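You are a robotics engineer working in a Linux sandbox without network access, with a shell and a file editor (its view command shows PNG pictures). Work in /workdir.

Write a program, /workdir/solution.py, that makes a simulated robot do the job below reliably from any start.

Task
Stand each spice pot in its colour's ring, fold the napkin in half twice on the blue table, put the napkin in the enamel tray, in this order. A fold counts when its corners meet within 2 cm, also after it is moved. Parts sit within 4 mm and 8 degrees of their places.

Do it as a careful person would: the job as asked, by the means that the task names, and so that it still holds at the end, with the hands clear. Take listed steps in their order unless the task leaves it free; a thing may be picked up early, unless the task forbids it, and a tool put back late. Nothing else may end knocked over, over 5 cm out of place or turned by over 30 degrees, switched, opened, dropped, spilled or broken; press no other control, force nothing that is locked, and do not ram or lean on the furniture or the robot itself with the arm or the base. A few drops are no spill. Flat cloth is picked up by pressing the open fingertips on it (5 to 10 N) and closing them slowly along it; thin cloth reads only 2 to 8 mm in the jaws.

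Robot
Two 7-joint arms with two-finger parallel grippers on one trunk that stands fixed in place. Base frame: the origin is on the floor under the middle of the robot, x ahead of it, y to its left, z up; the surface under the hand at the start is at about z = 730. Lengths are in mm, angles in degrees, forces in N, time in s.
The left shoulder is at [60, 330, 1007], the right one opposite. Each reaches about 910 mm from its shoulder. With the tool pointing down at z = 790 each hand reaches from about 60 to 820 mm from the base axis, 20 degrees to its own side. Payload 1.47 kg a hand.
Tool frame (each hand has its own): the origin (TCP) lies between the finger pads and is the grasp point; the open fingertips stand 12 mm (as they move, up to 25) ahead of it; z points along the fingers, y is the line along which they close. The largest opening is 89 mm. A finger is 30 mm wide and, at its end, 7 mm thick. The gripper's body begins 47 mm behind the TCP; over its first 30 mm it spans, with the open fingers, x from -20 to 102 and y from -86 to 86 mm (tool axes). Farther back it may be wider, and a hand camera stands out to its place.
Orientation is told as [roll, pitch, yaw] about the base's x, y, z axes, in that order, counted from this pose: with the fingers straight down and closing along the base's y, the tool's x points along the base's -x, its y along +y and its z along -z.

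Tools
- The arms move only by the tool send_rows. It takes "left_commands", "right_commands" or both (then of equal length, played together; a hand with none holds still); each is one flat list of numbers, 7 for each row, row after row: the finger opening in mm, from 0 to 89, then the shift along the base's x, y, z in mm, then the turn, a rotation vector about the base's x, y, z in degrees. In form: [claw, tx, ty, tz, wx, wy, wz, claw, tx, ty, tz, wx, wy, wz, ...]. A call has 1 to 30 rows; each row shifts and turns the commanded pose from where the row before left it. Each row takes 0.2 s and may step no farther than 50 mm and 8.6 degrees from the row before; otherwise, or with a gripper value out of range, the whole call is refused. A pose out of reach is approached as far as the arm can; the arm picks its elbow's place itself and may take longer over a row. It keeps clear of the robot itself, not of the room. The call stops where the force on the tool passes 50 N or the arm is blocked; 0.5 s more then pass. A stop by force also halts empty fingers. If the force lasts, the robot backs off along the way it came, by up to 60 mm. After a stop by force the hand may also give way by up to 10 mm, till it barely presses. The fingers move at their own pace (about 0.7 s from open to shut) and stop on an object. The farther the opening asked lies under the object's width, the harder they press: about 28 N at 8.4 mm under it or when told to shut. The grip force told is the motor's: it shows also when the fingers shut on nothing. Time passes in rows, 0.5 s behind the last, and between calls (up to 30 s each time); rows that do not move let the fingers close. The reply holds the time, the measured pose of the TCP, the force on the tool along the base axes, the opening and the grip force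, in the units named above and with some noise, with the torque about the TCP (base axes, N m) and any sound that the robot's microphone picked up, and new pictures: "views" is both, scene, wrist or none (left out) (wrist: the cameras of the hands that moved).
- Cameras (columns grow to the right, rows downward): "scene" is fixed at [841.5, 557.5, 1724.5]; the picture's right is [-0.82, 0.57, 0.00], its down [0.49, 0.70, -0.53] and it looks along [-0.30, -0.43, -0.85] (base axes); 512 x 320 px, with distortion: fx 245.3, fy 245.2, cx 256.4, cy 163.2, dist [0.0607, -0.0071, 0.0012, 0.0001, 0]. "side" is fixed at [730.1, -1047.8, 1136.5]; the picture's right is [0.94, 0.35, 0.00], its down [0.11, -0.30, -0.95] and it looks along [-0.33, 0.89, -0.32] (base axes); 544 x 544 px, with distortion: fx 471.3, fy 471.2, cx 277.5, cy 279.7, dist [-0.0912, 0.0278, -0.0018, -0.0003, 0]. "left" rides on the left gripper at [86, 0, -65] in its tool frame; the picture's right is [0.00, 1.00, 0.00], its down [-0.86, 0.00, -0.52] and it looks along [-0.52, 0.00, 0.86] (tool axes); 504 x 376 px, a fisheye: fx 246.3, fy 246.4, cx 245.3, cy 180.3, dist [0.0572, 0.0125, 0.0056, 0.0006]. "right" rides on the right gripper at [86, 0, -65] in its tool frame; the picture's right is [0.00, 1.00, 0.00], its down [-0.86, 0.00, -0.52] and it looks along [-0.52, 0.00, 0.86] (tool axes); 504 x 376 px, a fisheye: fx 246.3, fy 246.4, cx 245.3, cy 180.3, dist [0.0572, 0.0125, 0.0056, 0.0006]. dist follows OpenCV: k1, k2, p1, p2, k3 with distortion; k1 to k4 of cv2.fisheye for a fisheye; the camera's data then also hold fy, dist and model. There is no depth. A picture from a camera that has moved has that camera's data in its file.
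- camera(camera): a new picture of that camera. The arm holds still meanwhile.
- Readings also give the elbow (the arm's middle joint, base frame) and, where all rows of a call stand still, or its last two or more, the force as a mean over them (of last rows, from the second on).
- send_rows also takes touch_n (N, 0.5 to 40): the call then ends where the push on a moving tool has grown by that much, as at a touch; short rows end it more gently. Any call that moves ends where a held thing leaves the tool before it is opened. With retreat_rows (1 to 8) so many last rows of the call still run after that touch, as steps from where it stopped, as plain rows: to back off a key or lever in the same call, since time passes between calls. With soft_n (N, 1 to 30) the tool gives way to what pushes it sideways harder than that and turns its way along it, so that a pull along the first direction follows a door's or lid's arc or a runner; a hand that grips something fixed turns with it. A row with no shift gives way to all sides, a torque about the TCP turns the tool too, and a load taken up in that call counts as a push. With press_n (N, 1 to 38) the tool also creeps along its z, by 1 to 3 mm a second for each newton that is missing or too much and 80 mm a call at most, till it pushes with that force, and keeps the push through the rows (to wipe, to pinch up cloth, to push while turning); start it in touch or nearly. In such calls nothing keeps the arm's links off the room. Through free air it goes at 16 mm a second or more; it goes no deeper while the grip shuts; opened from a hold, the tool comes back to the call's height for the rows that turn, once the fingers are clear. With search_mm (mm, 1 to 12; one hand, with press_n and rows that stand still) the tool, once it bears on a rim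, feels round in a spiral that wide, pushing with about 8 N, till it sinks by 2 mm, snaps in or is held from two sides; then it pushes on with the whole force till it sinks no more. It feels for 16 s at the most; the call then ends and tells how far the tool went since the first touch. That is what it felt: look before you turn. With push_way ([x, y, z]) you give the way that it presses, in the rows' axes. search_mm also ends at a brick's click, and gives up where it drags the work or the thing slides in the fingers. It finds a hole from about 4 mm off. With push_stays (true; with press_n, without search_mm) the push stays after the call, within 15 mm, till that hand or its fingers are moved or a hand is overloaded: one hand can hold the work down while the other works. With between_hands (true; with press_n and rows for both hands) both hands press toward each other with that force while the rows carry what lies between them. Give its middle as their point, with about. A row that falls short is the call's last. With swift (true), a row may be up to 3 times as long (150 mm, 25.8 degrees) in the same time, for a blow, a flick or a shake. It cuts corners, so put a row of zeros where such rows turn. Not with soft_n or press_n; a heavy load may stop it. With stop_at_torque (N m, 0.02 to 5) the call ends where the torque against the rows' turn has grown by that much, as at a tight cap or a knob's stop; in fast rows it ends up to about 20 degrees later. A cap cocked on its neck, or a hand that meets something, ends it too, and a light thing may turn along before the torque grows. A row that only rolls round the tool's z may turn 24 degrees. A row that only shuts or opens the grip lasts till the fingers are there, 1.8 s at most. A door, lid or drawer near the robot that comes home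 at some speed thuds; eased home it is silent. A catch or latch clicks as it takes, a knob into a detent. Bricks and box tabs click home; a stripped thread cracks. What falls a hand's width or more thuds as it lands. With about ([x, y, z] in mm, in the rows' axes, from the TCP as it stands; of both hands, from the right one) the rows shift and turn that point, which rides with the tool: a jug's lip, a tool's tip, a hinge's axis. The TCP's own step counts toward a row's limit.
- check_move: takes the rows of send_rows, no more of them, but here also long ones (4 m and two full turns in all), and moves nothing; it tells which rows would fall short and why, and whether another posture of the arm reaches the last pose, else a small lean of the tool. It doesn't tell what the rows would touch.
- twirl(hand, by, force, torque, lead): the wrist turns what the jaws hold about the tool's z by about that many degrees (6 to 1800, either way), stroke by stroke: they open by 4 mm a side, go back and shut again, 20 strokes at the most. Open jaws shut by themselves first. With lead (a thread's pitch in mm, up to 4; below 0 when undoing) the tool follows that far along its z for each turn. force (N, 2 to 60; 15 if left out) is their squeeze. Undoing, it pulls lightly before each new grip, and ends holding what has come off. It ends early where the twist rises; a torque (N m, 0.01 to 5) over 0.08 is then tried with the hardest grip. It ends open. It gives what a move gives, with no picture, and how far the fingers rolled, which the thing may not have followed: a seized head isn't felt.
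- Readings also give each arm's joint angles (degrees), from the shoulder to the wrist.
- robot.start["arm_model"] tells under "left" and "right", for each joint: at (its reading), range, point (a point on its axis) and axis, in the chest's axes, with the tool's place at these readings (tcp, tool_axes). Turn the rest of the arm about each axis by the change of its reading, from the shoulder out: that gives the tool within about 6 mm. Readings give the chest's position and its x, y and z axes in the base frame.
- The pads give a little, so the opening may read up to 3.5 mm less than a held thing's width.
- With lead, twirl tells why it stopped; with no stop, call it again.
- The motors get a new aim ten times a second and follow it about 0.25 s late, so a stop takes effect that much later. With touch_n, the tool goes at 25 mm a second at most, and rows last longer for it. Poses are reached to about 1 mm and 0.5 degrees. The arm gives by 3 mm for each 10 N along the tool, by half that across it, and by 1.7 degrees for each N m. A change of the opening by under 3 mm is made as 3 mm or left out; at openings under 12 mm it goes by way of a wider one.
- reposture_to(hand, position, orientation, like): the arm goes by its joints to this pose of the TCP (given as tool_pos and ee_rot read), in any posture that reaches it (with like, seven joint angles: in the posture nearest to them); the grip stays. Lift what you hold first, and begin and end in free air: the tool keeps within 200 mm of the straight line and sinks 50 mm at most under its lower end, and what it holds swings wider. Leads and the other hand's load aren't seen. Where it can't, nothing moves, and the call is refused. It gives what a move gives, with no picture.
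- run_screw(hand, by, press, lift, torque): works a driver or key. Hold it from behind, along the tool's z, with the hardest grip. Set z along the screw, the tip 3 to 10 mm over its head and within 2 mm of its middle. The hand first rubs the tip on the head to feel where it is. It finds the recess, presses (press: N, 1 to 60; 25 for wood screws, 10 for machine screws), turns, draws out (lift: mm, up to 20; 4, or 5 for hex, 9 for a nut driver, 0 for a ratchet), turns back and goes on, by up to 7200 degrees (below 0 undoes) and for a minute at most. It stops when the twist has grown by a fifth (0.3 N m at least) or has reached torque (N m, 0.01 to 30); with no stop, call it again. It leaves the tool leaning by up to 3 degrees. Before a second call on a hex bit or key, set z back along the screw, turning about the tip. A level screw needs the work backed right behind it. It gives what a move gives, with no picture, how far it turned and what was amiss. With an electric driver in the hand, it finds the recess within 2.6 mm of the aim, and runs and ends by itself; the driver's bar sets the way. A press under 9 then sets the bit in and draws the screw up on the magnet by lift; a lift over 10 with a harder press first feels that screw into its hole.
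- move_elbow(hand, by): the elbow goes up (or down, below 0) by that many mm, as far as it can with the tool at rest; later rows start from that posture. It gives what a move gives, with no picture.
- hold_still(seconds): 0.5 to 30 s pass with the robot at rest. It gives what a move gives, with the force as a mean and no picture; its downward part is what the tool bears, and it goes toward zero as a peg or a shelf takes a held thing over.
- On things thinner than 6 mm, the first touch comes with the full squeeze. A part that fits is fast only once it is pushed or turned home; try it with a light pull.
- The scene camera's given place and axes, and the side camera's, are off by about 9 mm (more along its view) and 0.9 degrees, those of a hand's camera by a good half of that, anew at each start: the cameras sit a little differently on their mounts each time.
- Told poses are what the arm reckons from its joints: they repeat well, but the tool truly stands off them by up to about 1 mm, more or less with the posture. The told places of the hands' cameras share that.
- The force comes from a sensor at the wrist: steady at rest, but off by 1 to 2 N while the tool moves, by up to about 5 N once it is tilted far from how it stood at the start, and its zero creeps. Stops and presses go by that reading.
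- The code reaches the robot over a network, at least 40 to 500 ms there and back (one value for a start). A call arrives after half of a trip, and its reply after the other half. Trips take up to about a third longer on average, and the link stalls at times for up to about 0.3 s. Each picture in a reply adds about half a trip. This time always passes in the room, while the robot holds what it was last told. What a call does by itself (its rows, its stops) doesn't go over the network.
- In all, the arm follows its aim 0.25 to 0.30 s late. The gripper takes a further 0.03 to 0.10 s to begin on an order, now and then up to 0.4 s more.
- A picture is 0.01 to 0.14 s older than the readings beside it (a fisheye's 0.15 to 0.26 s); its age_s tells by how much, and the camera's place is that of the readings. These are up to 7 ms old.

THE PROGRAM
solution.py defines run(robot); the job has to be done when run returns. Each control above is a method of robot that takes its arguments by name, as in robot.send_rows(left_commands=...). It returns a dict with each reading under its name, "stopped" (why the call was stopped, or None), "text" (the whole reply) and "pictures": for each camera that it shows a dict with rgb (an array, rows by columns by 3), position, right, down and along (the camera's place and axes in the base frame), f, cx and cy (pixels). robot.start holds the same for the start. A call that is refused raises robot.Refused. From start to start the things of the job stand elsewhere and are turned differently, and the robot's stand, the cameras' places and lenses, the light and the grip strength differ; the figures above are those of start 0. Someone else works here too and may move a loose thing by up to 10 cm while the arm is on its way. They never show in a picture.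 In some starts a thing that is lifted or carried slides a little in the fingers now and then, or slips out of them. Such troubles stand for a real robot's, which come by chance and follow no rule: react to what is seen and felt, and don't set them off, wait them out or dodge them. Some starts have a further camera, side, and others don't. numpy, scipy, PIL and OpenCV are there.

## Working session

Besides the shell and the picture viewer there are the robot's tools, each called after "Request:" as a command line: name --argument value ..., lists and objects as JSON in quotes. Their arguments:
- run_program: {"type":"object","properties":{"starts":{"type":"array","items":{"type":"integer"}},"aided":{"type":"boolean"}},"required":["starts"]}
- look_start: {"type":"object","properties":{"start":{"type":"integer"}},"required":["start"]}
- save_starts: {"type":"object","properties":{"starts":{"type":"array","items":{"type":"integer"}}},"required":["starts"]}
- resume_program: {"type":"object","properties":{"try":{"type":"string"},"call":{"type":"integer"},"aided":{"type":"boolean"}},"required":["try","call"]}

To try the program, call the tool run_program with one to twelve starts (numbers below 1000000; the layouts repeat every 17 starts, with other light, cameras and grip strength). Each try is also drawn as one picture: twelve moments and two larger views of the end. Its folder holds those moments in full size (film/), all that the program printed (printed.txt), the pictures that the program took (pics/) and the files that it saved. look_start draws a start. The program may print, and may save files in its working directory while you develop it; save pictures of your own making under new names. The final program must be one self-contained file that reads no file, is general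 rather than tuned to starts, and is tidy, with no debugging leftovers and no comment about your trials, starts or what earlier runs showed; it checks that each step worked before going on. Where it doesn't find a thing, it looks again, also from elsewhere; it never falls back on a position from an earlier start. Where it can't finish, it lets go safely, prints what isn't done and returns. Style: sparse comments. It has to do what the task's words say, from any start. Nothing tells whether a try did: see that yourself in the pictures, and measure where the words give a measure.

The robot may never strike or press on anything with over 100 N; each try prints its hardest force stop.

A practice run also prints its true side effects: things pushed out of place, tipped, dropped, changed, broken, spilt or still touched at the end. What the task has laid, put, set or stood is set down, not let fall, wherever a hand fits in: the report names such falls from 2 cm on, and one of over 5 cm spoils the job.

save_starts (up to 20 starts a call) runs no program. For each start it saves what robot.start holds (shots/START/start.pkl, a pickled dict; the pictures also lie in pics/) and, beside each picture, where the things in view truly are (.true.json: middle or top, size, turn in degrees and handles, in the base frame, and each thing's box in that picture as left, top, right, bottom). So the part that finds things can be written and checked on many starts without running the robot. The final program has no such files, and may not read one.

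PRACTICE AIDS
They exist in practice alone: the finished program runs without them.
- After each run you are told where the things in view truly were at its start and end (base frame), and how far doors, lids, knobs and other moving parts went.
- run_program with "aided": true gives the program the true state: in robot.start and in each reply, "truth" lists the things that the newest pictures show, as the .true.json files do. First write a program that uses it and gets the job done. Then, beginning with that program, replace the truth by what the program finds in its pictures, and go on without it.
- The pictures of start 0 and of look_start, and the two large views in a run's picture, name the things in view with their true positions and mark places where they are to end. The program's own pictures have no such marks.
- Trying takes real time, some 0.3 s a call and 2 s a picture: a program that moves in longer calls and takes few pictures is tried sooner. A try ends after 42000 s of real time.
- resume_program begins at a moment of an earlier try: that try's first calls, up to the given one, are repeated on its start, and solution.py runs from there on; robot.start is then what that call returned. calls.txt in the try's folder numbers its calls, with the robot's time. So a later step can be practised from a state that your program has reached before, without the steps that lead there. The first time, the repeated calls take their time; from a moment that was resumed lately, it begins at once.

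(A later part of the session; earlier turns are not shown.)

Request:
run_program --starts '[2000,2001,2002,2003,2004,2005,2006,2007,2008,2009,2010,2011]'

```text
start 2000: the program ran to its end; ended at 889 s after 472 calls; force stops 0; side effects: none; picture: runs/115_start2000/film.png
truly, at the start (base frame, mm): spice stand middle [595.0, -375.0, 743.0], turned -90.0 degrees; salt pot middle [752.0, -620.0, 758.0], turned -123.0 degrees; pepper pot middle [365.0, -244.0, 758.0], turned -104.0 degrees; chilli pot middle [606.0, -520.0, 758.0], turned 17.0 degrees; turmeric pot middle [734.0, -553.0, 758.0], turned 53.0 degrees; coriander pot middle [649.0, -611.0, 758.0], turned 162.0 degrees; cumin pot middle [360.0, -448.0, 758.0], turned 61.0 degrees; ginger pot middle [509.0, -485.0, 758.0], turned 86.0 degrees; cloves pot middle [585.0, -646.0, 758.0], turned 98.0 degrees; napkin middle [527.0, 268.0, 749.0], its own corners [[471.0, 377.0, 735.0], [397.0, 182.0, 735.0], [561.0, 140.0, 735.0], [643.0, 345.0, 735.0]], 39% lying open; blue table top [690.0, -55.0, 730.0], turned -90.0 degrees; linen tray top [529.0, 266.0, 734.0], turned -104.0 degrees; enamel tray middle [529.0, 266.0, 742.0], turned -104.0 degrees; inner sleeve middle [520.0, -765.0, 767.0], turned 0.0 degrees; flame spreader middle [505.0, -860.0, 743.0], turned 0.0 degrees; yellow t-shirt middle [780.0, -47.0, 763.0], its own corners (two of the hem, then the upper outer ends) [[727.0, -126.0, 732.0], [707.0, 49.0, 735.0], [775.0, 20.0, 731.0], [783.0, -69.0, 731.0]], the middle of its top edge [797.0, 17.0, 732.0], 18% lying open
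truly, at the end (base frame, mm): spice stand middle [594.0, -375.0, 743.0], turned -90.0 degrees; salt pot middle [595.0, -429.0, 770.0], turned -85.0 degrees; pepper pot middle [636.0, -409.0, 770.0], turned -69.0 degrees; chilli pot middle [647.0, -362.0, 770.0], turned -42.0 degrees; turmeric pot middle [617.0, -326.0, 770.0], turned 46.0 degrees; coriander pot middle [571.0, -327.0, 770.0], turned -146.0 degrees; cumin pot middle [541.0, -363.0, 770.0], turned 159.0 degrees; ginger pot middle [551.0, -408.0, 770.0], turned -149.0 degrees; cloves pot middle [594.0, -375.0, 770.0], turned 124.0 degrees; napkin middle [517.0, 268.0, 741.0], its own corners [[565.0, 164.0, 739.0], [566.0, 170.0, 738.0], [561.0, 162.0, 739.0], [564.0, 165.0, 735.0]], 25% lying open; blue table top [690.0, -55.0, 730.0], turned -90.0 degrees; linen tray top [529.0, 265.0, 734.0], turned -104.0 degrees; enamel tray middle [529.0, 265.0, 742.0], turned -104.0 degrees
truly, parts that move: door lever turns from 0 (shut) to 40 (open) degrees: -0 at the start, -0 to -0 on the way, -0 at the end
Done.

start 2001: the program ran to its end; ended at 1076 s after 501 calls; force stops 0; side effects: none; picture: runs/115_start2001/film.png
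truly, at the start (base frame, mm): spice stand middle [512.0, -254.0, 743.0], turned 102.0 degrees; salt pot middle [549.0, -406.0, 758.0], turned 82.0 degrees; pepper pot middle [543.0, -460.0, 758.0], turned 177.0 degrees; chilli pot middle [603.0, -410.0, 758.0], turned 174.0 degrees; turmeric pot middle [553.0, -550.0, 758.0], turned 121.0 degrees; coriander pot middle [692.0, -162.0, 758.0], turned -168.0 degrees; cumin pot middle [686.0, -345.0, 758.0], turned 179.0 degrees; ginger pot middle [694.0, -509.0, 758.0], turned 121.0 degrees; cloves pot middle [712.0, -441.0, 758.0], turned 38.0 degrees; napkin middle [657.0, 420.0, 749.0], its own corners [[624.0, 538.0, 735.0], [513.0, 362.0, 735.0], [665.0, 288.0, 735.0], [787.0, 473.0, 735.0]], 39% lying open; blue table top [740.0, 45.0, 730.0], turned -90.0 degrees; linen tray top [659.0, 418.0, 734.0], turned -116.0 degrees; inner sleeve middle [570.0, -665.0, 767.0], turned 0.0 degrees; flame spreader middle [555.0, -760.0, 743.0], turned 0.0 degrees
truly, at the end (base frame, mm): spice stand middle [511.0, -254.0, 743.0], turned 102.0 degrees; salt pot middle [501.0, -202.0, 770.0], turned 102.0 degrees; pepper pot middle [463.0, -229.0, 770.0], turned -45.0 degrees; chilli pot middle [463.0, -278.0, 770.0], turned 124.0 degrees; turmeric pot middle [499.0, -307.0, 770.0], turned 146.0 degrees; coriander pot middle [545.0, -298.0, 770.0], turned -146.0 degrees; cumin pot middle [566.0, -255.0, 770.0], turned -90.0 degrees; ginger pot middle [546.0, -212.0, 770.0], turned 97.0 degrees; cloves pot middle [512.0, -254.0, 770.0], turned -143.0 degrees; napkin middle [651.0, 421.0, 739.0], its own corners [[691.0, 313.0, 738.0], [680.0, 310.0, 737.0], [684.0, 316.0, 736.0], [686.0, 315.0, 735.0]], 26% lying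 open; blue table top [740.0, 45.0, 730.0], turned -90.0 degrees; linen tray top [660.0, 418.0, 734.0], turned -115.0 degrees; enamel tray middle [660.0, 418.0, 742.0], turned -115.0 degrees; inner sleeve middle [570.0, -665.0, 767.0], turned 0.0 degrees
Trouble: the purple pot is not in the fingers
Done.

start 2002: the program ran to its end; ended at 590 s after 354 calls; force stops 0; side effects: none; picture: runs/115_start2002/film.png
truly, at the start (base frame, mm): spice stand middle [417.0, -263.0, 743.0], turned -81.0 degrees; salt pot middle [539.0, -377.0, 758.0], turned 176.0 degrees; pepper pot middle [856.0, -465.0, 758.0], turned 2.0 degrees; chilli pot middle [788.0, -598.0, 758.0], turned 139.0 degrees; turmeric pot middle [568.0, -492.0, 758.0], turned 66.0 degrees; coriander pot middle [636.0, -505.0, 758.0], turned 23.0 degrees; cumin pot middle [630.0, -433.0, 758.0], turned 44.0 degrees; ginger pot middle [567.0, -432.0, 758.0], turned -78.0 degrees; cloves pot middle [570.0, -147.0, 758.0], turned -159.0 degrees; napkin middle [519.0, 296.0, 749.0], its own corners [[436.0, 386.0, 735.0], [416.0, 179.0, 735.0], [586.0, 182.0, 735.0], [610.0, 402.0, 735.0]], 39% lying open; blue table top [690.0, -5.0, 730.0], turned -90.0 degrees; linen tray top [521.0, 295.0, 734.0], turned -88.0 degrees; enamel tray middle [521.0, 295.0, 742.0], turned -88.0 degrees; folded teal t-shirt middle [828.0, -312.0, 761.0], turned -89.0 degrees; folded teal t-shirt middle [839.0, -319.0, 740.0], turned -91.0 degrees; inner sleeve middle [520.0, -715.0, 767.0], turned 0.0 degrees
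truly, at the end (base frame, mm): spice stand middle [415.0, -262.0, 743.0], turned -81.0 degrees; salt pot middle [423.0, -316.0, 770.0], turned -168.0 degrees; pepper pot middle [463.0, -288.0, 770.0], turned 73.0 degrees; chilli pot middle [464.0, -241.0, 770.0], turned 90.0 degrees; turmeric pot middle [430.0, -210.0, 770.0], turned 67.0 degrees; coriander pot middle [384.0, -218.0, 770.0], turned 78.0 degrees; cumin pot middle [361.0, -259.0, 770.0], turned 141.0 degrees; ginger pot middle [379.0, -302.0, 770.0], turned -65.0 degrees; cloves pot middle [415.0, -262.0, 770.0], turned -163.0 degrees; napkin middle [518.0, 305.0, 739.0], its own corners [[610.0, 244.0, 740.0], [607.0, 236.0, 736.0], [605.0, 232.0, 735.0], [607.0, 239.0, 735.0]], 25% lying open; blue table top [690.0, -5.0, 730.0], turned -90.0 degrees; linen tray top [521.0, 295.0, 734.0], turned -89.0 degrees; enamel tray middle [521.0, 295.0, 742.0], turned -89.0 degrees; inner sleeve middle [520.0, -715.0, 767.0], turned 0.0 degrees
Done.

start 2003: the program ran to its end; ended at 608 s after 351 calls; force stops 0; side effects: none; picture: runs/115_start2003/film.png
truly, at the start (base frame, mm): spice stand middle [465.0, -260.0, 743.0], turned 150.0 degrees; salt pot middle [462.0, -659.0, 758.0], turned -158.0 degrees; pepper pot middle [386.0, -478.0, 758.0], turned -132.0 degrees; chilli pot middle [533.0, -596.0, 758.0], turned -97.0 degrees; turmeric pot middle [460.0, -597.0, 758.0], turned 39.0 degrees; coriander pot middle [786.0, -590.0, 758.0], turned 30.0 degrees; cumin pot middle [587.0, -623.0, 758.0], turned 132.0 degrees; ginger pot middle [628.0, -682.0, 758.0], turned 129.0 degrees; cloves pot middle [640.0, -557.0, 758.0], turned 179.0 degrees; napkin middle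 [691.0, 187.0, 749.0], its own corners [[624.0, 290.0, 735.0], [571.0, 88.0, 735.0], [738.0, 64.0, 735.0], [799.0, 276.0, 735.0]], 39% lying open; blue table top [690.0, -105.0, 730.0], turned -90.0 degrees; linen tray top [693.0, 186.0, 734.0], turned -98.0 degrees; enamel tray middle [693.0, 186.0, 742.0], turned -98.0 degrees; yellow t-shirt middle [780.0, -97.0, 763.0], its own corners (two of the hem, then the upper outer ends) [[727.0, -176.0, 732.0], [707.0, -1.0, 735.0], [775.0, -30.0, 731.0], [783.0, -119.0, 731.0]], the middle of its top edge [797.0, -33.0, 732.0], 18% lying open
truly, at the end (base frame, mm): spice stand middle [465.0, -259.0, 743.0], turned 150.0 degrees; salt pot middle [418.0, -232.0, 770.0], turned -43.0 degrees; pepper pot middle [415.0, -279.0, 770.0], turned -177.0 degrees; chilli pot middle [449.0, -310.0, 770.0], turned -85.0 degrees; turmeric pot middle [495.0, -304.0, 770.0], turned 107.0 degrees; coriander pot middle [519.0, -264.0, 770.0], turned 135.0 degrees; cumin pot middle [502.0, -219.0, 770.0], turned 118.0 degrees; ginger pot middle [456.0, -206.0, 770.0], turned 169.0 degrees; cloves pot middle [465.0, -259.0, 770.0], turned -148.0 degrees; napkin middle [693.0, 195.0, 739.0], its own corners [[764.0, 109.0, 740.0], [749.0, 96.0, 739.0], [754.0, 97.0, 740.0], [752.0, 104.0, 735.0]], 26% lying open; blue table top [690.0, -105.0, 730.0], turned -90.0 degrees; linen tray top [693.0, 187.0, 734.0], turned -98.0 degrees; door lever middle [9.0, 682.0, 1021.0], turned to -0.0 degrees (shut 0.0, open 40.0)
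truly, parts that move: door lever turns from 0 (shut) to 40 (open) degrees: -0 at the start, -0 to -0 on the way, -0 at the end
Done.

start 2004: the program ran to its end; ended at 1539 s after 892 calls; force stops 0; side effects: none; picture: runs/115_start2004/film.png
truly, at the start (base frame, mm): spice stand middle [650.0, -391.0, 743.0], turned -77.0 degrees; salt pot middle [413.0, -524.0, 758.0], turned 95.0 degrees; pepper pot middle [519.0, -329.0, 758.0], turned -123.0 degrees; chilli pot middle [714.0, -636.0, 758.0], turned 126.0 degrees; turmeric pot middle [543.0, -541.0, 758.0], turned 133.0 degrees; coriander pot middle [630.0, -660.0, 758.0], turned -19.0 degrees; cumin pot middle [616.0, -544.0, 758.0], turned 2.0 degrees; ginger pot middle [800.0, -594.0, 758.0], turned -154.0 degrees; cloves pot middle [716.0, -559.0, 758.0], turned 58.0 degrees; napkin middle [636.0, 306.0, 749.0], its own corners [[569.0, 408.0, 735.0], [516.0, 207.0, 735.0], [684.0, 183.0, 735.0], [744.0, 395.0, 735.0]], 39% lying open; blue table top [740.0, -55.0, 730.0], turned -90.0 degrees; linen tray top [638.0, 304.0, 734.0], turned -98.0 degrees; enamel tray middle [638.0, 304.0, 742.0], turned -98.0 degrees
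truly, at the end (base frame, mm): spice stand middle [649.0, -395.0, 743.0], turned -76.0 degrees; salt pot middle [662.0, -447.0, 770.0], turned 138.0 degrees; pepper pot middle [698.0, -416.0, 770.0], turned -57.0 degrees; chilli pot middle [697.0, -369.0, 770.0], turned 88.0 degrees; turmeric pot middle [659.0, -341.0, 770.0], turned 145.0 degrees; coriander pot middle [613.0, -354.0, 770.0], turned 95.0 degrees; cumin pot middle [594.0, -396.0, 770.0], turned -65.0 degrees; ginger pot middle [616.0, -439.0, 770.0], turned 149.0 degrees; cloves pot middle [649.0, -395.0, 770.0], turned 73.0 degrees; napkin middle [645.0, 311.0, 738.0], its own corners [[714.0, 229.0, 741.0], [710.0, 225.0, 741.0], [713.0, 217.0, 744.0], [721.0, 216.0, 735.0]], 27% lying open; blue table top [740.0, -55.0, 730.0], turned -90.0 degrees; linen tray top [636.0, 303.0, 734.0], turned -99.0 degrees; enamel tray middle [636.0, 303.0, 742.0], turned -99.0 degrees; door lever middle [59.0, 732.0, 1021.0], turned to -0.0 degrees (shut 0.0, open 40.0)
truly, parts that move: door lever turns from 0 (shut) to 40 (open) degrees: -0 at the start, -0 to -0 on the way, -0 at the end
Trouble: the black pot was not found
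Trouble: the black pot was not found
Trouble: the black pot was not found
Trouble: the blue pot is not in the fingers
Trouble: the blue pot was not found
Trouble: the blue pot was not found
Trouble: the white pot was not found
Trouble: the black pot was not found
Trouble: the fingers did not get round the blue pot
Trouble: the black pot was not found
Trouble: the fingers did not get round the blue pot
Trouble: the black pot was not found
Trouble: the blue pot is not in the fingers
Not done: pots not in their rings: black, blue

start 2005: the program ran to its end; ended at 624 s after 351 calls; force stops 0; side effects: none; picture: runs/115_start2005/film.png
truly, at the start (base frame, mm): spice stand middle [515.0, -252.0, 743.0], turned -7.0 degrees; salt pot middle [471.0, -522.0, 758.0], turned 3.0 degrees; pepper pot middle [625.0, -544.0, 758.0], turned 117.0 degrees; chilli pot middle [393.0, -359.0, 758.0], turned -164.0 degrees; turmeric pot middle [545.0, -506.0, 758.0], turned -131.0 degrees; coriander pot middle [652.0, -609.0, 758.0], turned 18.0 degrees; cumin pot middle [405.0, -569.0, 758.0], turned -68.0 degrees; ginger pot middle [550.0, -565.0, 758.0], turned 7.0 degrees; cloves pot middle [822.0, -533.0, 758.0], turned 72.0 degrees; napkin middle [525.0, 279.0, 749.0], its own corners [[441.0, 368.0, 735.0], [423.0, 161.0, 735.0], [593.0, 166.0, 735.0], [615.0, 386.0, 735.0]], 39% lying open; blue table top [640.0, -55.0, 730.0], turned -90.0 degrees; linen tray top [527.0, 278.0, 734.0], turned -88.0 degrees; enamel tray middle [527.0, 278.0, 742.0], turned -88.0 degrees; folded teal t-shirt middle [778.0, -362.0, 761.0], turned -89.0 degrees; folded teal t-shirt middle [789.0, -369.0, 740.0], turned -91.0 degrees; yellow t-shirt middle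 [730.0, -47.0, 763.0], its own corners (two of the hem, then the upper outer ends) [[677.0, -126.0, 732.0], [657.0, 49.0, 735.0], [725.0, 20.0, 731.0], [733.0, -69.0, 731.0]], the middle of its top edge [747.0, 17.0, 732.0], 18% lying open
truly, at the end (base frame, mm): spice stand middle [515.0, -252.0, 743.0], turned -7.0 degrees; salt pot middle [569.0, -259.0, 770.0], turned 111.0 degrees; pepper pot middle [553.0, -214.0, 770.0], turned 91.0 degrees; chilli pot middle [510.0, -198.0, 770.0], turned -153.0 degrees; turmeric pot middle [468.0, -223.0, 770.0], turned -54.0 degrees; coriander pot middle [464.0, -269.0, 770.0], turned -28.0 degrees; cumin pot middle [497.0, -302.0, 770.0], turned -54.0 degrees; ginger pot middle [543.0, -299.0, 770.0], turned 109.0 degrees; cloves pot middle [515.0, -252.0, 770.0], turned 96.0 degrees; napkin middle [522.0, 275.0, 739.0], its own corners [[604.0, 199.0, 738.0], [599.0, 190.0, 736.0], [598.0, 190.0, 735.0], [601.0, 197.0, 735.0]], 24% lying open; blue table top [640.0, -55.0, 730.0], turned -90.0 degrees; linen tray top [527.0, 276.0, 734.0], turned -88.0 degrees; enamel tray middle [527.0, 276.0, 742.0], turned -88.0 degrees
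Done.

start 2006: the program ran to its end; ended at 1761 s after 787 calls; force stops 0; side effects: none; picture: runs/115_start2006/film.png
truly, at the start (base frame, mm): spice stand middle [447.0, -171.0, 743.0], turned -123.0 degrees; salt pot middle [770.0, -473.0, 758.0], turned 158.0 degrees; pepper pot middle [609.0, -325.0, 758.0], turned -73.0 degrees; chilli pot middle [518.0, -535.0, 758.0], turned -17.0 degrees; turmeric pot middle [613.0, -380.0, 758.0], turned -84.0 degrees; coriander pot middle [519.0, -387.0, 758.0], turned -47.0 degrees; cumin pot middle [634.0, -497.0, 758.0], turned -143.0 degrees; ginger pot middle [623.0, -446.0, 758.0], turned 89.0 degrees; cloves pot middle [365.0, -483.0, 758.0], turned 134.0 degrees; napkin middle [670.0, 318.0, 749.0], its own corners [[560.0, 372.0, 735.0], [618.0, 172.0, 735.0], [775.0, 237.0, 735.0], [717.0, 450.0, 735.0]], 39% lying open; blue table top [640.0, -5.0, 730.0], turned -90.0 degrees; linen tray top [673.0, 318.0, 734.0], turned -67.0 degrees; inner sleeve middle [470.0, -715.0, 767.0], turned 0.0 degrees; flame spreader middle [455.0, -810.0, 743.0], turned 0.0 degrees; outer sleeve middle [580.0, -745.0, 764.0], turned 0.0 degrees; enamel tray middle [673.0, 318.0, 742.0], turned -67.0 degrees
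truly, at the end (base frame, mm): spice stand middle [447.0, -174.0, 743.0], turned -122.0 degrees; salt pot middle [418.0, -221.0, 770.0], turned 137.0 degrees; pepper pot middle [464.0, -227.0, 770.0], turned 5.0 degrees; chilli pot middle [497.0, -193.0, 770.0], turned 78.0 degrees; turmeric pot middle [493.0, -145.0, 770.0], turned -139.0 degrees; coriander pot middle [453.0, -122.0, 770.0], turned -43.0 degrees; cumin pot middle [408.0, -137.0, 770.0], turned -38.0 degrees; ginger pot middle [393.0, -181.0, 770.0], turned -133.0 degrees; cloves pot middle [447.0, -175.0, 770.0], turned 169.0 degrees; napkin middle [500.0, 124.0, 745.0], its own corners [[432.0, 149.0, 734.0], [610.0, 118.0, 747.0], [387.0, 96.0, 732.0], [417.0, 13.0, 740.0]], 22% lying open; blue table top [640.0, -5.0, 730.0], turned -90.0 degrees; linen tray top [671.0, 317.0, 734.0], turned -67.0 degrees; inner sleeve middle [470.0, -715.0, 767.0], turned 0.0 degrees; enamel tray middle [671.0, 317.0, 742.0], turned -67.0 degrees
Trouble: a pot was lost on its way
Trouble: the second fold's corners do not meet
Trouble: the second fold's corners do not meet
Trouble: the second fold's corners do not meet
Trouble: the hands were stopped while carrying the napkin
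Not done: the napkin is not folded in the tray: the hands were stopped while carrying the napkin

start 2007: the program ran to its end; ended at 690 s after 363 calls; force stops 0; side effects: none; picture: runs/115_start2007/film.png
truly, at the start (base frame, mm): spice stand middle [430.0, -190.0, 743.0], turned -162.0 degrees; salt pot middle [369.0, -513.0, 758.0], turned 169.0 degrees; pepper pot middle [512.0, -602.0, 758.0], turned 67.0 degrees; chilli pot middle [677.0, -535.0, 758.0], turned 113.0 degrees; turmeric pot middle [590.0, -491.0, 758.0], turned 59.0 degrees; coriander pot middle [648.0, -642.0, 758.0], turned 180.0 degrees; cumin pot middle [545.0, -371.0, 758.0], turned -108.0 degrees; ginger pot middle [601.0, -375.0, 758.0], turned 157.0 degrees; cloves pot middle [387.0, -441.0, 758.0], turned -31.0 degrees; napkin middle [481.0, 248.0, 749.0], its own corners [[373.0, 306.0, 735.0], [423.0, 103.0, 735.0], [582.0, 163.0, 735.0], [532.0, 378.0, 735.0]], 39% lying open; blue table top [640.0, -55.0, 730.0], turned -90.0 degrees; linen tray top [484.0, 248.0, 734.0], turned -69.0 degrees; enamel tray middle [484.0, 248.0, 742.0], turned -69.0 degrees; yellow t-shirt middle [730.0, -47.0, 763.0], its own corners (two of the hem, then the upper outer ends) [[677.0, -126.0, 732.0], [657.0, 49.0, 735.0], [725.0, 20.0, 731.0], [733.0, -69.0, 731.0]], the middle of its top edge [747.0, 17.0, 732.0], 18% lying open
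truly, at the end (base frame, mm): spice stand middle [430.0, -190.0, 743.0], turned -162.0 degrees; salt pot middle [378.0, -206.0, 770.0], turned -52.0 degrees; pepper pot middle [411.0, -241.0, 770.0], turned 77.0 degrees; chilli pot middle [458.0, -236.0, 770.0], turned 162.0 degrees; turmeric pot middle [483.0, -198.0, 770.0], turned 159.0 degrees; coriander pot middle [469.0, -152.0, 770.0], turned 161.0 degrees; cumin pot middle [426.0, -136.0, 770.0], turned -98.0 degrees; ginger pot middle [386.0, -160.0, 770.0], turned -142.0 degrees; cloves pot middle [430.0, -190.0, 770.0], turned 7.0 degrees; napkin middle [476.0, 255.0, 739.0], its own corners [[578.0, 212.0, 741.0], [579.0, 209.0, 740.0], [580.0, 210.0, 740.0], [580.0, 216.0, 735.0]], 25% lying open; blue table top [640.0, -55.0, 730.0], turned -90.0 degrees; linen tray top [484.0, 248.0, 734.0], turned -70.0 degrees; enamel tray middle [484.0, 248.0, 742.0], turned -70.0 degrees
truly, parts that move: door lever turns from 0 (shut) to 40 (open) degrees: -0 at the start, -0 to -0 on the way, -0 at the end
Done.

start 2008: the program ran to its end; ended at 1352 s after 874 calls; force stops 0; side effects: none; picture: runs/115_start2008/film.png
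truly, at the start (base frame, mm): spice stand middle [514.0, -298.0, 743.0], turned 176.0 degrees; salt pot middle [367.0, -503.0, 758.0], turned -76.0 degrees; pepper pot middle [532.0, -655.0, 758.0], turned 164.0 degrees; chilli pot middle [541.0, -731.0, 758.0], turned -15.0 degrees; turmeric pot middle [614.0, -700.0, 758.0], turned -127.0 degrees; coriander pot middle [454.0, -649.0, 758.0], turned 37.0 degrees; cumin pot middle [535.0, -518.0, 758.0], turned -99.0 degrees; ginger pot middle [603.0, -558.0, 758.0], turned 146.0 degrees; cloves pot middle [541.0, -454.0, 758.0], turned 142.0 degrees; napkin middle [522.0, 131.0, 749.0], its own corners [[462.0, 237.0, 735.0], [395.0, 40.0, 735.0], [561.0, 4.0, 735.0], [635.0, 212.0, 735.0]], 39% lying open; blue table top [640.0, -155.0, 730.0], turned -90.0 degrees; linen tray top [524.0, 129.0, 734.0], turned -102.0 degrees; enamel tray middle [524.0, 129.0, 742.0], turned -102.0 degrees; yellow t-shirt middle [730.0, -147.0, 763.0], its own corners (two of the hem, then the upper outer ends) [[677.0, -226.0, 732.0], [657.0, -51.0, 735.0], [725.0, -80.0, 731.0], [733.0, -169.0, 731.0]], the middle of its top edge [747.0, -83.0, 732.0], 18% lying open; folded teal t-shirt middle [778.0, -462.0, 761.0], turned -89.0 degrees
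truly, at the end (base frame, mm): spice stand middle [513.0, -298.0, 743.0], turned 176.0 degrees; salt pot middle [459.0, -294.0, 770.0], turned 39.0 degrees; pepper pot middle [475.0, -338.0, 770.0], turned -49.0 degrees; chilli pot middle [522.0, -351.0, 770.0], turned 19.0 degrees; turmeric pot middle [561.0, -325.0, 770.0], turned 49.0 degrees; coriander pot middle [563.0, -278.0, 770.0], turned 7.0 degrees; cumin pot middle [528.0, -247.0, 770.0], turned -96.0 degrees; ginger pot middle [484.0, -254.0, 770.0], turned -155.0 degrees; cloves pot middle [514.0, -298.0, 770.0], turned -151.0 degrees; napkin middle [521.0, 135.0, 740.0], its own corners [[577.0, 43.0, 739.0], [571.0, 38.0, 737.0], [584.0, 31.0, 741.0], [589.0, 42.0, 735.0]], 26% lying open; blue table top [640.0, -155.0, 730.0], turned -90.0 degrees; linen tray top [523.0, 131.0, 734.0], turned -103.0 degrees; enamel tray middle [523.0, 131.0, 742.0], turned -103.0 degrees; door lever middle [-41.0, 632.0, 1021.0], turned to -0.0 degrees (shut 0.0, open 40.0)
truly, parts that move: door lever turns from 0 (shut) to 40 (open) degrees: -0 at the start, -0 to -0 on the way, -0 at the end
Trouble: a pot was lost on its way
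Trouble: the black pot was not found
Trouble: the fingers did not get round the black pot
Trouble: the black pot is not in the fingers
Trouble: the black pot is not in the fingers
Done.

start 2009: the program ran to its end; ended at 905 s after 468 calls; force stops 1, the hardest at 61 N; side effects: none; picture: runs/115_start2009/film.png
truly, at the start (base frame, mm): spice stand middle [390.0, -183.0, 743.0], turned 6.0 degrees; salt pot middle [488.0, -391.0, 758.0], turned -141.0 degrees; pepper pot middle [768.0, -523.0, 758.0], turned 43.0 degrees; chilli pot middle [565.0, -371.0, 758.0], turned 77.0 degrees; turmeric pot middle [519.0, -450.0, 758.0], turned -23.0 degrees; coriander pot middle [756.0, -445.0, 758.0], turned 155.0 degrees; cumin pot middle [599.0, -298.0, 758.0], turned 87.0 degrees; ginger pot middle [693.0, -508.0, 758.0], turned -118.0 degrees; cloves pot middle [334.0, -470.0, 758.0], turned 138.0 degrees; napkin middle [630.0, 366.0, 749.0], its own corners [[510.0, 392.0, 735.0], [613.0, 211.0, 735.0], [750.0, 311.0, 735.0], [644.0, 505.0, 735.0]], 40% lying open; blue table top [640.0, 45.0, 730.0], turned -90.0 degrees; linen tray top [632.0, 366.0, 734.0], turned -53.0 degrees; inner sleeve middle [470.0, -665.0, 767.0], turned 0.0 degrees; flame spreader middle [455.0, -760.0, 743.0], turned 0.0 degrees; enamel tray middle [632.0, 366.0, 742.0], turned -53.0 degrees; outer sleeve middle [580.0, -695.0, 764.0], turned 0.0 degrees
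truly, at the end (base frame, mm): spice stand middle [390.0, -183.0, 743.0], turned 6.0 degrees; salt pot middle [444.0, -178.0, 770.0], turned -39.0 degrees; pepper pot middle [419.0, -138.0, 770.0], turned 26.0 degrees; chilli pot middle [372.0, -131.0, 770.0], turned 109.0 degrees; turmeric pot middle [338.0, -165.0, 770.0], turned 58.0 degrees; coriander pot middle [343.0, -211.0, 770.0], turned 107.0 degrees; cumin pot middle [382.0, -237.0, 770.0], turned 77.0 degrees; ginger pot middle [428.0, -222.0, 770.0], turned -57.0 degrees; cloves pot middle [389.0, -183.0, 770.0], turned -167.0 degrees; napkin middle [628.0, 362.0, 740.0], its own corners [[741.0, 344.0, 738.0], [738.0, 331.0, 736.0], [739.0, 335.0, 736.0], [737.0, 337.0, 735.0]], 26% lying open; blue table top [640.0, 45.0, 730.0], turned -90.0 degrees; linen tray top [633.0, 365.0, 734.0], turned -54.0 degrees; inner sleeve middle [470.0, -665.0, 767.0], turned 0.0 degrees; enamel tray middle [633.0, 365.0, 742.0], turned -54.0 degrees
Trouble: a pot was lost on its way
Done.

start 2010: the program ran to its end; ended at 866 s after 536 calls; force stops 0; side effects: none; picture: runs/115_start2010/film.png
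truly, at the start (base frame, mm): spice stand middle [520.0, -180.0, 743.0], turned -102.0 degrees; salt pot middle [390.0, -400.0, 758.0], turned -60.0 degrees; pepper pot middle [666.0, -608.0, 758.0], turned 136.0 degrees; chilli pot middle [706.0, -662.0, 758.0], turned -178.0 degrees; turmeric pot middle [277.0, -411.0, 758.0], turned 178.0 degrees; coriander pot middle [477.0, -438.0, 758.0], turned -130.0 degrees; cumin pot middle [597.0, -519.0, 758.0], turned 158.0 degrees; ginger pot middle [571.0, -632.0, 758.0], turned -41.0 degrees; cloves pot middle [288.0, -592.0, 758.0], turned 51.0 degrees; napkin middle [491.0, 373.0, 749.0], its own corners [[404.0, 459.0, 735.0], [394.0, 251.0, 735.0], [563.0, 262.0, 735.0], [578.0, 482.0, 735.0]], 39% lying open; blue table top [640.0, -55.0, 730.0], turned -90.0 degrees; linen tray top [493.0, 372.0, 734.0], turned -86.0 degrees; enamel tray middle [493.0, 372.0, 742.0], turned -86.0 degrees; inner sleeve middle [470.0, -765.0, 767.0], turned 0.0 degrees; yellow t-shirt middle [730.0, -47.0, 763.0], its own corners (two of the hem, then the upper outer ends) [[677.0, -126.0, 732.0], [657.0, 49.0, 735.0], [725.0, 20.0, 731.0], [733.0, -69.0, 731.0]], the middle of its top edge [747.0, 17.0, 732.0], 18% lying open; flame spreader middle [455.0, -860.0, 743.0], turned 0.0 degrees
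truly, at the end (base frame, mm): spice stand middle [521.0, -185.0, 743.0], turned -103.0 degrees; salt pot middle [508.0, -237.0, 770.0], turned -75.0 degrees; pepper pot middle [554.0, -229.0, 770.0], turned -160.0 degrees; chilli pot middle [574.0, -186.0, 770.0], turned -15.0 degrees; turmeric pot middle [556.0, -143.0, 770.0], turned 160.0 degrees; coriander pot middle [508.0, -132.0, 770.0], turned -103.0 degrees; cumin pot middle [472.0, -162.0, 770.0], turned -118.0 degrees; ginger pot middle [472.0, -209.0, 770.0], turned -74.0 degrees; cloves pot middle [521.0, -184.0, 770.0], turned 117.0 degrees; napkin middle [484.0, 366.0, 739.0], its own corners [[572.0, 290.0, 738.0], [562.0, 283.0, 741.0], [563.0, 284.0, 740.0], [565.0, 289.0, 735.0]], 26% lying open; blue table top [640.0, -55.0, 730.0], turned -90.0 degrees; linen tray top [493.0, 372.0, 734.0], turned -86.0 degrees; enamel tray middle [493.0, 372.0, 742.0], turned -86.0 degrees
truly, parts that move: door lever turns from 0 (shut) to 40 (open) degrees: -0 at the start, -0 to -0 on the way, -0 at the end
Trouble: the white pot does not stand in its ring
Trouble: the white pot was not found
Trouble: the white pot lies out of reach
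Done.

start 2011: the program ran to its end; ended at 588 s after 357 calls; force stops 0; side effects: none; picture: runs/115_start2011/film.png
truly, at the start (base frame, mm): spice stand middle [548.0, -306.0, 743.0], turned -89.0 degrees; salt pot middle [447.0, -472.0, 758.0], turned 93.0 degrees; pepper pot middle [526.0, -462.0, 758.0], turned -37.0 degrees; chilli pot middle [431.0, -278.0, 758.0], turned -115.0 degrees; turmeric pot middle [618.0, -467.0, 758.0], turned 65.0 degrees; coriander pot middle [743.0, -465.0, 758.0], turned -32.0 degrees; cumin pot middle [463.0, -546.0, 758.0], turned -77.0 degrees; ginger pot middle [567.0, -519.0, 758.0], turned -179.0 degrees; cloves pot middle [350.0, -302.0, 758.0], turned 116.0 degrees; napkin middle [679.0, 411.0, 749.0], its own corners [[565.0, 458.0, 735.0], [634.0, 261.0, 735.0], [787.0, 335.0, 735.0], [718.0, 545.0, 735.0]], 39% lying open; blue table top [640.0, 45.0, 730.0], turned -90.0 degrees; linen tray top [681.0, 411.0, 734.0], turned -64.0 degrees; yellow t-shirt middle [730.0, 53.0, 763.0], its own corners (two of the hem, then the upper outer ends) [[677.0, -26.0, 732.0], [657.0, 149.0, 735.0], [725.0, 120.0, 731.0], [733.0, 31.0, 731.0]], the middle of its top edge [747.0, 117.0, 732.0], 18% lying open; folded teal t-shirt middle [778.0, -262.0, 761.0], turned -89.0 degrees; inner sleeve middle [470.0, -665.0, 767.0], turned 0.0 degrees; folded teal t-shirt middle [789.0, -269.0, 740.0], turned -91.0 degrees
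truly, at the end (base frame, mm): spice stand middle [548.0, -306.0, 743.0], turned -89.0 degrees; salt pot middle [550.0, -361.0, 770.0], turned 115.0 degrees; pepper pot middle [590.0, -339.0, 770.0], turned 31.0 degrees; chilli pot middle [601.0, -293.0, 770.0], turned 162.0 degrees; turmeric pot middle [570.0, -257.0, 770.0], turned 54.0 degrees; coriander pot middle [523.0, -259.0, 770.0], turned 6.0 degrees; cumin pot middle [494.0, -295.0, 770.0], turned 31.0 degrees; ginger pot middle [506.0, -341.0, 770.0], turned 151.0 degrees; cloves pot middle [547.0, -305.0, 770.0], turned 113.0 degrees; napkin middle [678.0, 417.0, 740.0], its own corners [[801.0, 387.0, 735.0], [799.0, 375.0, 735.0], [773.0, 390.0, 735.0], [773.0, 393.0, 734.0]], 27% lying open; blue table top [640.0, 45.0, 730.0], turned -90.0 degrees; linen tray top [681.0, 411.0, 734.0], turned -64.0 degrees; inner sleeve middle [470.0, -665.0, 767.0], turned 0.0 degrees; enamel tray middle [681.0, 411.0, 742.0], turned -64.0 degrees
Done.
```

```bash
cd /workdir && cp solution.py sol_115.py && ls runs | tail -13 && ls runs/115_start2004 && ls runs/115_start2004/pics | head -12 && cat runs/115_start2004/pics/001_*.json; ls runs/115_start2004/pics | wc -l; cat runs/115_start2004/printed.txt
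```

```text
114_start628
115_start2000
115_start2001
115_start2002
115_start2003
115_start2004
115_start2005
115_start2006
115_start2007
115_start2008
115_start2009
115_start2010
115_start2011
calls.txt
film
film.png
pics
printed.txt
solution.py
000_left.json
000_left.png
000_right.json
000_right.png
000_scene.json
000_scene.png
000_side.json
000_side.png
004_right.json
004_right.png
007_right.json
007_right.png
504
Trouble: the black pot was not found
Trouble: the black pot was not found
Trouble: the black pot was not found
Trouble: the blue pot is not in the fingers
Trouble: the blue pot was not found
Trouble: the blue pot was not found
Trouble: the white pot was not found
Trouble: the black pot was not found
Trouble: the fingers did not get round the blue pot
Trouble: the black pot was not found
Trouble: the fingers did not get round the blue pot
Trouble: the black pot was not found
Trouble: the blue pot is not in the fingers
Not done: pots not in their rings: black, bluecat: 'runs/115_start2004/pics/001_*.json': No such file or directory
```

```bash
cd /workdir && cat runs/115_start2004/pics/004_right.json; echo; cat mont.py cam.py; for s in 2004 2006 2008 2010 2011; do echo $s; ls runs/115_start$s/pics | grep png | sed 's/.png//; s/_left/L/; s/_right//' | tr '\n' ' '; echo; done | cut -c1-1500; grep -n -i "stop\|force" runs/115_start2009/calls.txt | head; sed -n 100,110p runs/115_start2009/calls.txt
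```

```text
{"position": [545.7, -224.4, 1070.7], "right": [0.2148, -0.9766, 0.0023], "down": [-0.8348, -0.1824, 0.5195], "along": [-0.507, -0.1135, -0.8544], "f": 246.3, "cx": 245.3, "cy": 180.3, "fy": 246.4, "dist": [0.0572, 0.0125, 0.0056, 0.0006], "model": "fisheye", "age_s": 0.199}
import sys, numpy as np, cv2
from PIL import Image
def mont(files,out,cols=3,scale=1.0,size=None):
    ims=[]
    for f in files:
        im=np.array(Image.open(f).convert('RGB')) if isinstance(f,str) else f
        if size: 
            k=min(size[0]/im.shape[1],size[1]/im.shape[0]); im=cv2.resize(im,None,fx=k,fy=k,interpolation=cv2.INTER_AREA if k<1 else cv2.INTER_CUBIC)
        elif scale!=1: im=cv2.resize(im,None,fx=scale,fy=scale,interpolation=cv2.INTER_AREA if scale<1 else cv2.INTER_CUBIC)
        im=im.copy()
        if isinstance(f,str): cv2.putText(im,f.split('/')[-1][:-4],(4,14),0,0.45,(255,255,0),1)
        ims.append(im)
    H=max(i.shape[0] for i in ims); W=max(i.shape[1] for i in ims)
    rows=(len(ims)+cols-1)//cols
    o=np.zeros((rows*H,cols*W,3),np.uint8)
    for k,i in enumerate(ims): o[k//cols*H:k//cols*H+i.shape[0],k%cols*W:k%cols*W+i.shape[1]]=i
    Image.fromarray(o).save(out)
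if __name__=='__main__':
    mont(sys.argv[3:],'/workdir/v/m.png',int(sys.argv[1]),size=(int(504*float(sys.argv[2])),int(376*float(sys.argv[2]))))
import numpy as np, cv2
def project(pic, P):
    P=np.asarray(P,float); d=P-np.asarray(pic['position'],float)
    x,y,z=d@np.asarray(pic['right']),d@np.asarray(pic['down']),d@np.asarray(pic['along'])
    k=pic['dist']
    if pic['model']=='fisheye':
        r=np.hypot(x,y)+1e-9; t=np.arctan2(r,z); t2=t*t
        td=t*(1+t2*(k[0]+t2*(k[1]+t2*(k[2]+t2*k[3]))))
        u,v=td*x/r,td*y/r
    else:
        z=np.maximum(z,1e-3); a,b=x/z,y/z; r2=a*a+b*b
        g=1+r2*(k[0]+r2*(k[1]+r2*k[4]))
        u=a*g+2*k[2]*a*b+k[3]*(r2+2*a*a); v=b*g+k[2]*(r2+2*b*b)+2*k[3]*a*b
    return np.stack([pic['f']*u+pic['cx'],pic['fy']*v+pic['cy']],-1)
def ortho(pic,x0,x1,y0,y1,z,res=1.0):
    xs=np.arange(x1,x0,-res); ys=np.arange(y1,y0,-res)
    X,Y=np.meshgrid(xs,ys,indexing='ij')
    uv=project(pic,np.stack([X,Y,np.full_like(X,z)],-1)).astype(np.float32)
    return cv2.remap(pic['rgb'],uv[...,0],uv[...,1],cv2.INTER_CUBIC)
import json
from PIL import Image
def loadpic(f):
    f=f[:-4] if f.endswith('.png') else f
    p=json.load(open(f+'.json')); p['rgb']=np.array(Image.open(f+'.png').convert('RGB'))
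    for k in('position','right','down','along','dist'): p[k]=np.array(p[k],float)
    return p
2004
000L 000 000_scene 000_side 004 007 009 013 018 023 027 029 033L 035L 038L 041L 045 047 050 052 055 057 061 065 070 077 081 084 090 097 101 104 109 116 120 123 128 135 138 142 146 153 157 160 165 171 175 178 182 189 192 196 200 207 209 211 213 216 218 220 222 224 226 229 232 236 240 243 247 253 255 257 259 261 263 267 271 275 280 283 286 290 296 298 300 302 304 306 310 314 317 320 324 330 332 334 336 338 340 342 345 350 361 364 366 368 370 372 374 377 381 387 389 391 393 395 397 399 402 407 412 414 416 418 420 422 425 430 433 436 440 458 462 466 469 474 480 482 484 486 488 490 492 496 500 504 508 512 516 519 523 527 532 534 536 538 540 542 545 550 554 558 562 566 570 574 578 581 585 588 590 592 594 596 598 601 606 610 614 617 620 624 629 631 634 636 638 640 642 645 649 659 661 663 665 668 670 673 677 680 683 687 692 694 696 698 701 703 705 708 712 722 724 726 728 730 732 736 740 743 746 750 755 757 759 761 763 765 767 770 775 786L 788L 790L 792L 794L 796L 806L 829L 852L 866L 888L 898L 900L 913L 915L 925L 927L 941L 943L 945L 956L 
2006
000L 000 000_scene 000_side 004 007 010 016 021 024 027 031L 033L 036L 038L 043 045 048 050 053 055 059 063 071 074 077 079 082 084 088 093 113 118 123 127 142 147 151 155 159 166 169 173 177 184 187 191 195 202 205 208 213 219 223 226 230 237 240 243 248 254 258 261 265 272 275 278 282 290 292 294 297L 299L 302L 304L 306L 308L 319L 342L 345L 355L 357L 381L 396L 418L 429L 431L 433L 445L 450L 473L 496L 519L 534L 555L 566L 568L 570L 583L 585L 589L 591L 614L 636L 659L 682L 696L 718L 728L 731L 733L 745L 749L 772L 794L 817L 835L 845L 848 850 852 
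2008
000L 000 000_scene 000_side 004 007 010 015 020 023 026 030L 032L 034L 037L 040 043 045 048 050 053 057 061 066 073 077 081 086 093 097 100 105 112 115 119 124 131 134 139 142 147 154 157 160 165 173 176 179 184 191 194 197 205 207 210 212 214 216 219 224 242 246 250 255 269 273 278 281 285 292 294 296 298 301L 303L 305L 307L 310L 312L 322L 346L 348L 359L 361L 385L 387L 401L 403L 426L 436L 449L 451L 462L 464L 479L 481L 483L 493L 496 498 500 502 504 507 509 511 513 515 518 522 526 530 534 539 543 547 550 553 557 562 564 566 568 571 573 576 580 584 588 592 596 600 605 609 613 616 619 623 633 635 637 639 642 644 647 651 655 659 663 667 671 675 680 684 688 692 695 698 702 713 715 717 719 721 723 726 730 734 738 742 746 750 755 759 763 766 769 773 783 785 787 789 791 793 797 801 805 809 813 817 821 825 829 833 837 842 845 848 852 868 872 889 893 897 901 914 919 923 926 930 936 
2010
000L 000 000_scene 000_side 004 007 009 012 014 018 022 027 031 034 038L 040L 043L 045L 049 052 054 056 059 061 065 069 074 081 085 089 094 101 104 108 112 120 123 127 131 138 141 145 150 157 160 163 168 175 178 181 188 191 195 202 206 209 211 213 215 217 221 225 229 234 237 240 245 250 252 254 256 259 261 264 268 273 277 280 284 288 294 297 302 309 311 314 316 318 320 322 325 330 334 338 341 344 349 367 371 375 378 382 389 391 393 396L 398L 400L 402L 404L 406L 417L 440L 443L 453L 455L 478L 493L 515L 526L 528L 540L 542L 553L 555L 570L 572L 574L 584L 587 589 
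2011
000L 000 000_scene 000_side 004 007 009 013 018 022 026 029 033L 035L 037L 040L 044 046 049 051 053 056 060 064 068 076 080 083 088 096 099 103 107 115 118 122 126 134 137 140 145 152 155 159 163 170 173 177 181 188 191 194 199 206 208 210 212 215L 217L 220L 222L 224L 226L 237L 262L 286L 301L 323L 334L 337L 339L 352L 354L 364L 366L 382L 384L 386L 396L 399 401 404 
100 188.0 s send_rows
101 188.3 s camera
102 190.3 s send_rows
103 194.7 s send_rows
104 196.3 s send_rows
105 197.8 s send_rows
106 199.4 s send_rows
107 199.8 s camera
108 202.7 s reposture_to
109 203.7 s send_rows
110 204.1 s camera
```

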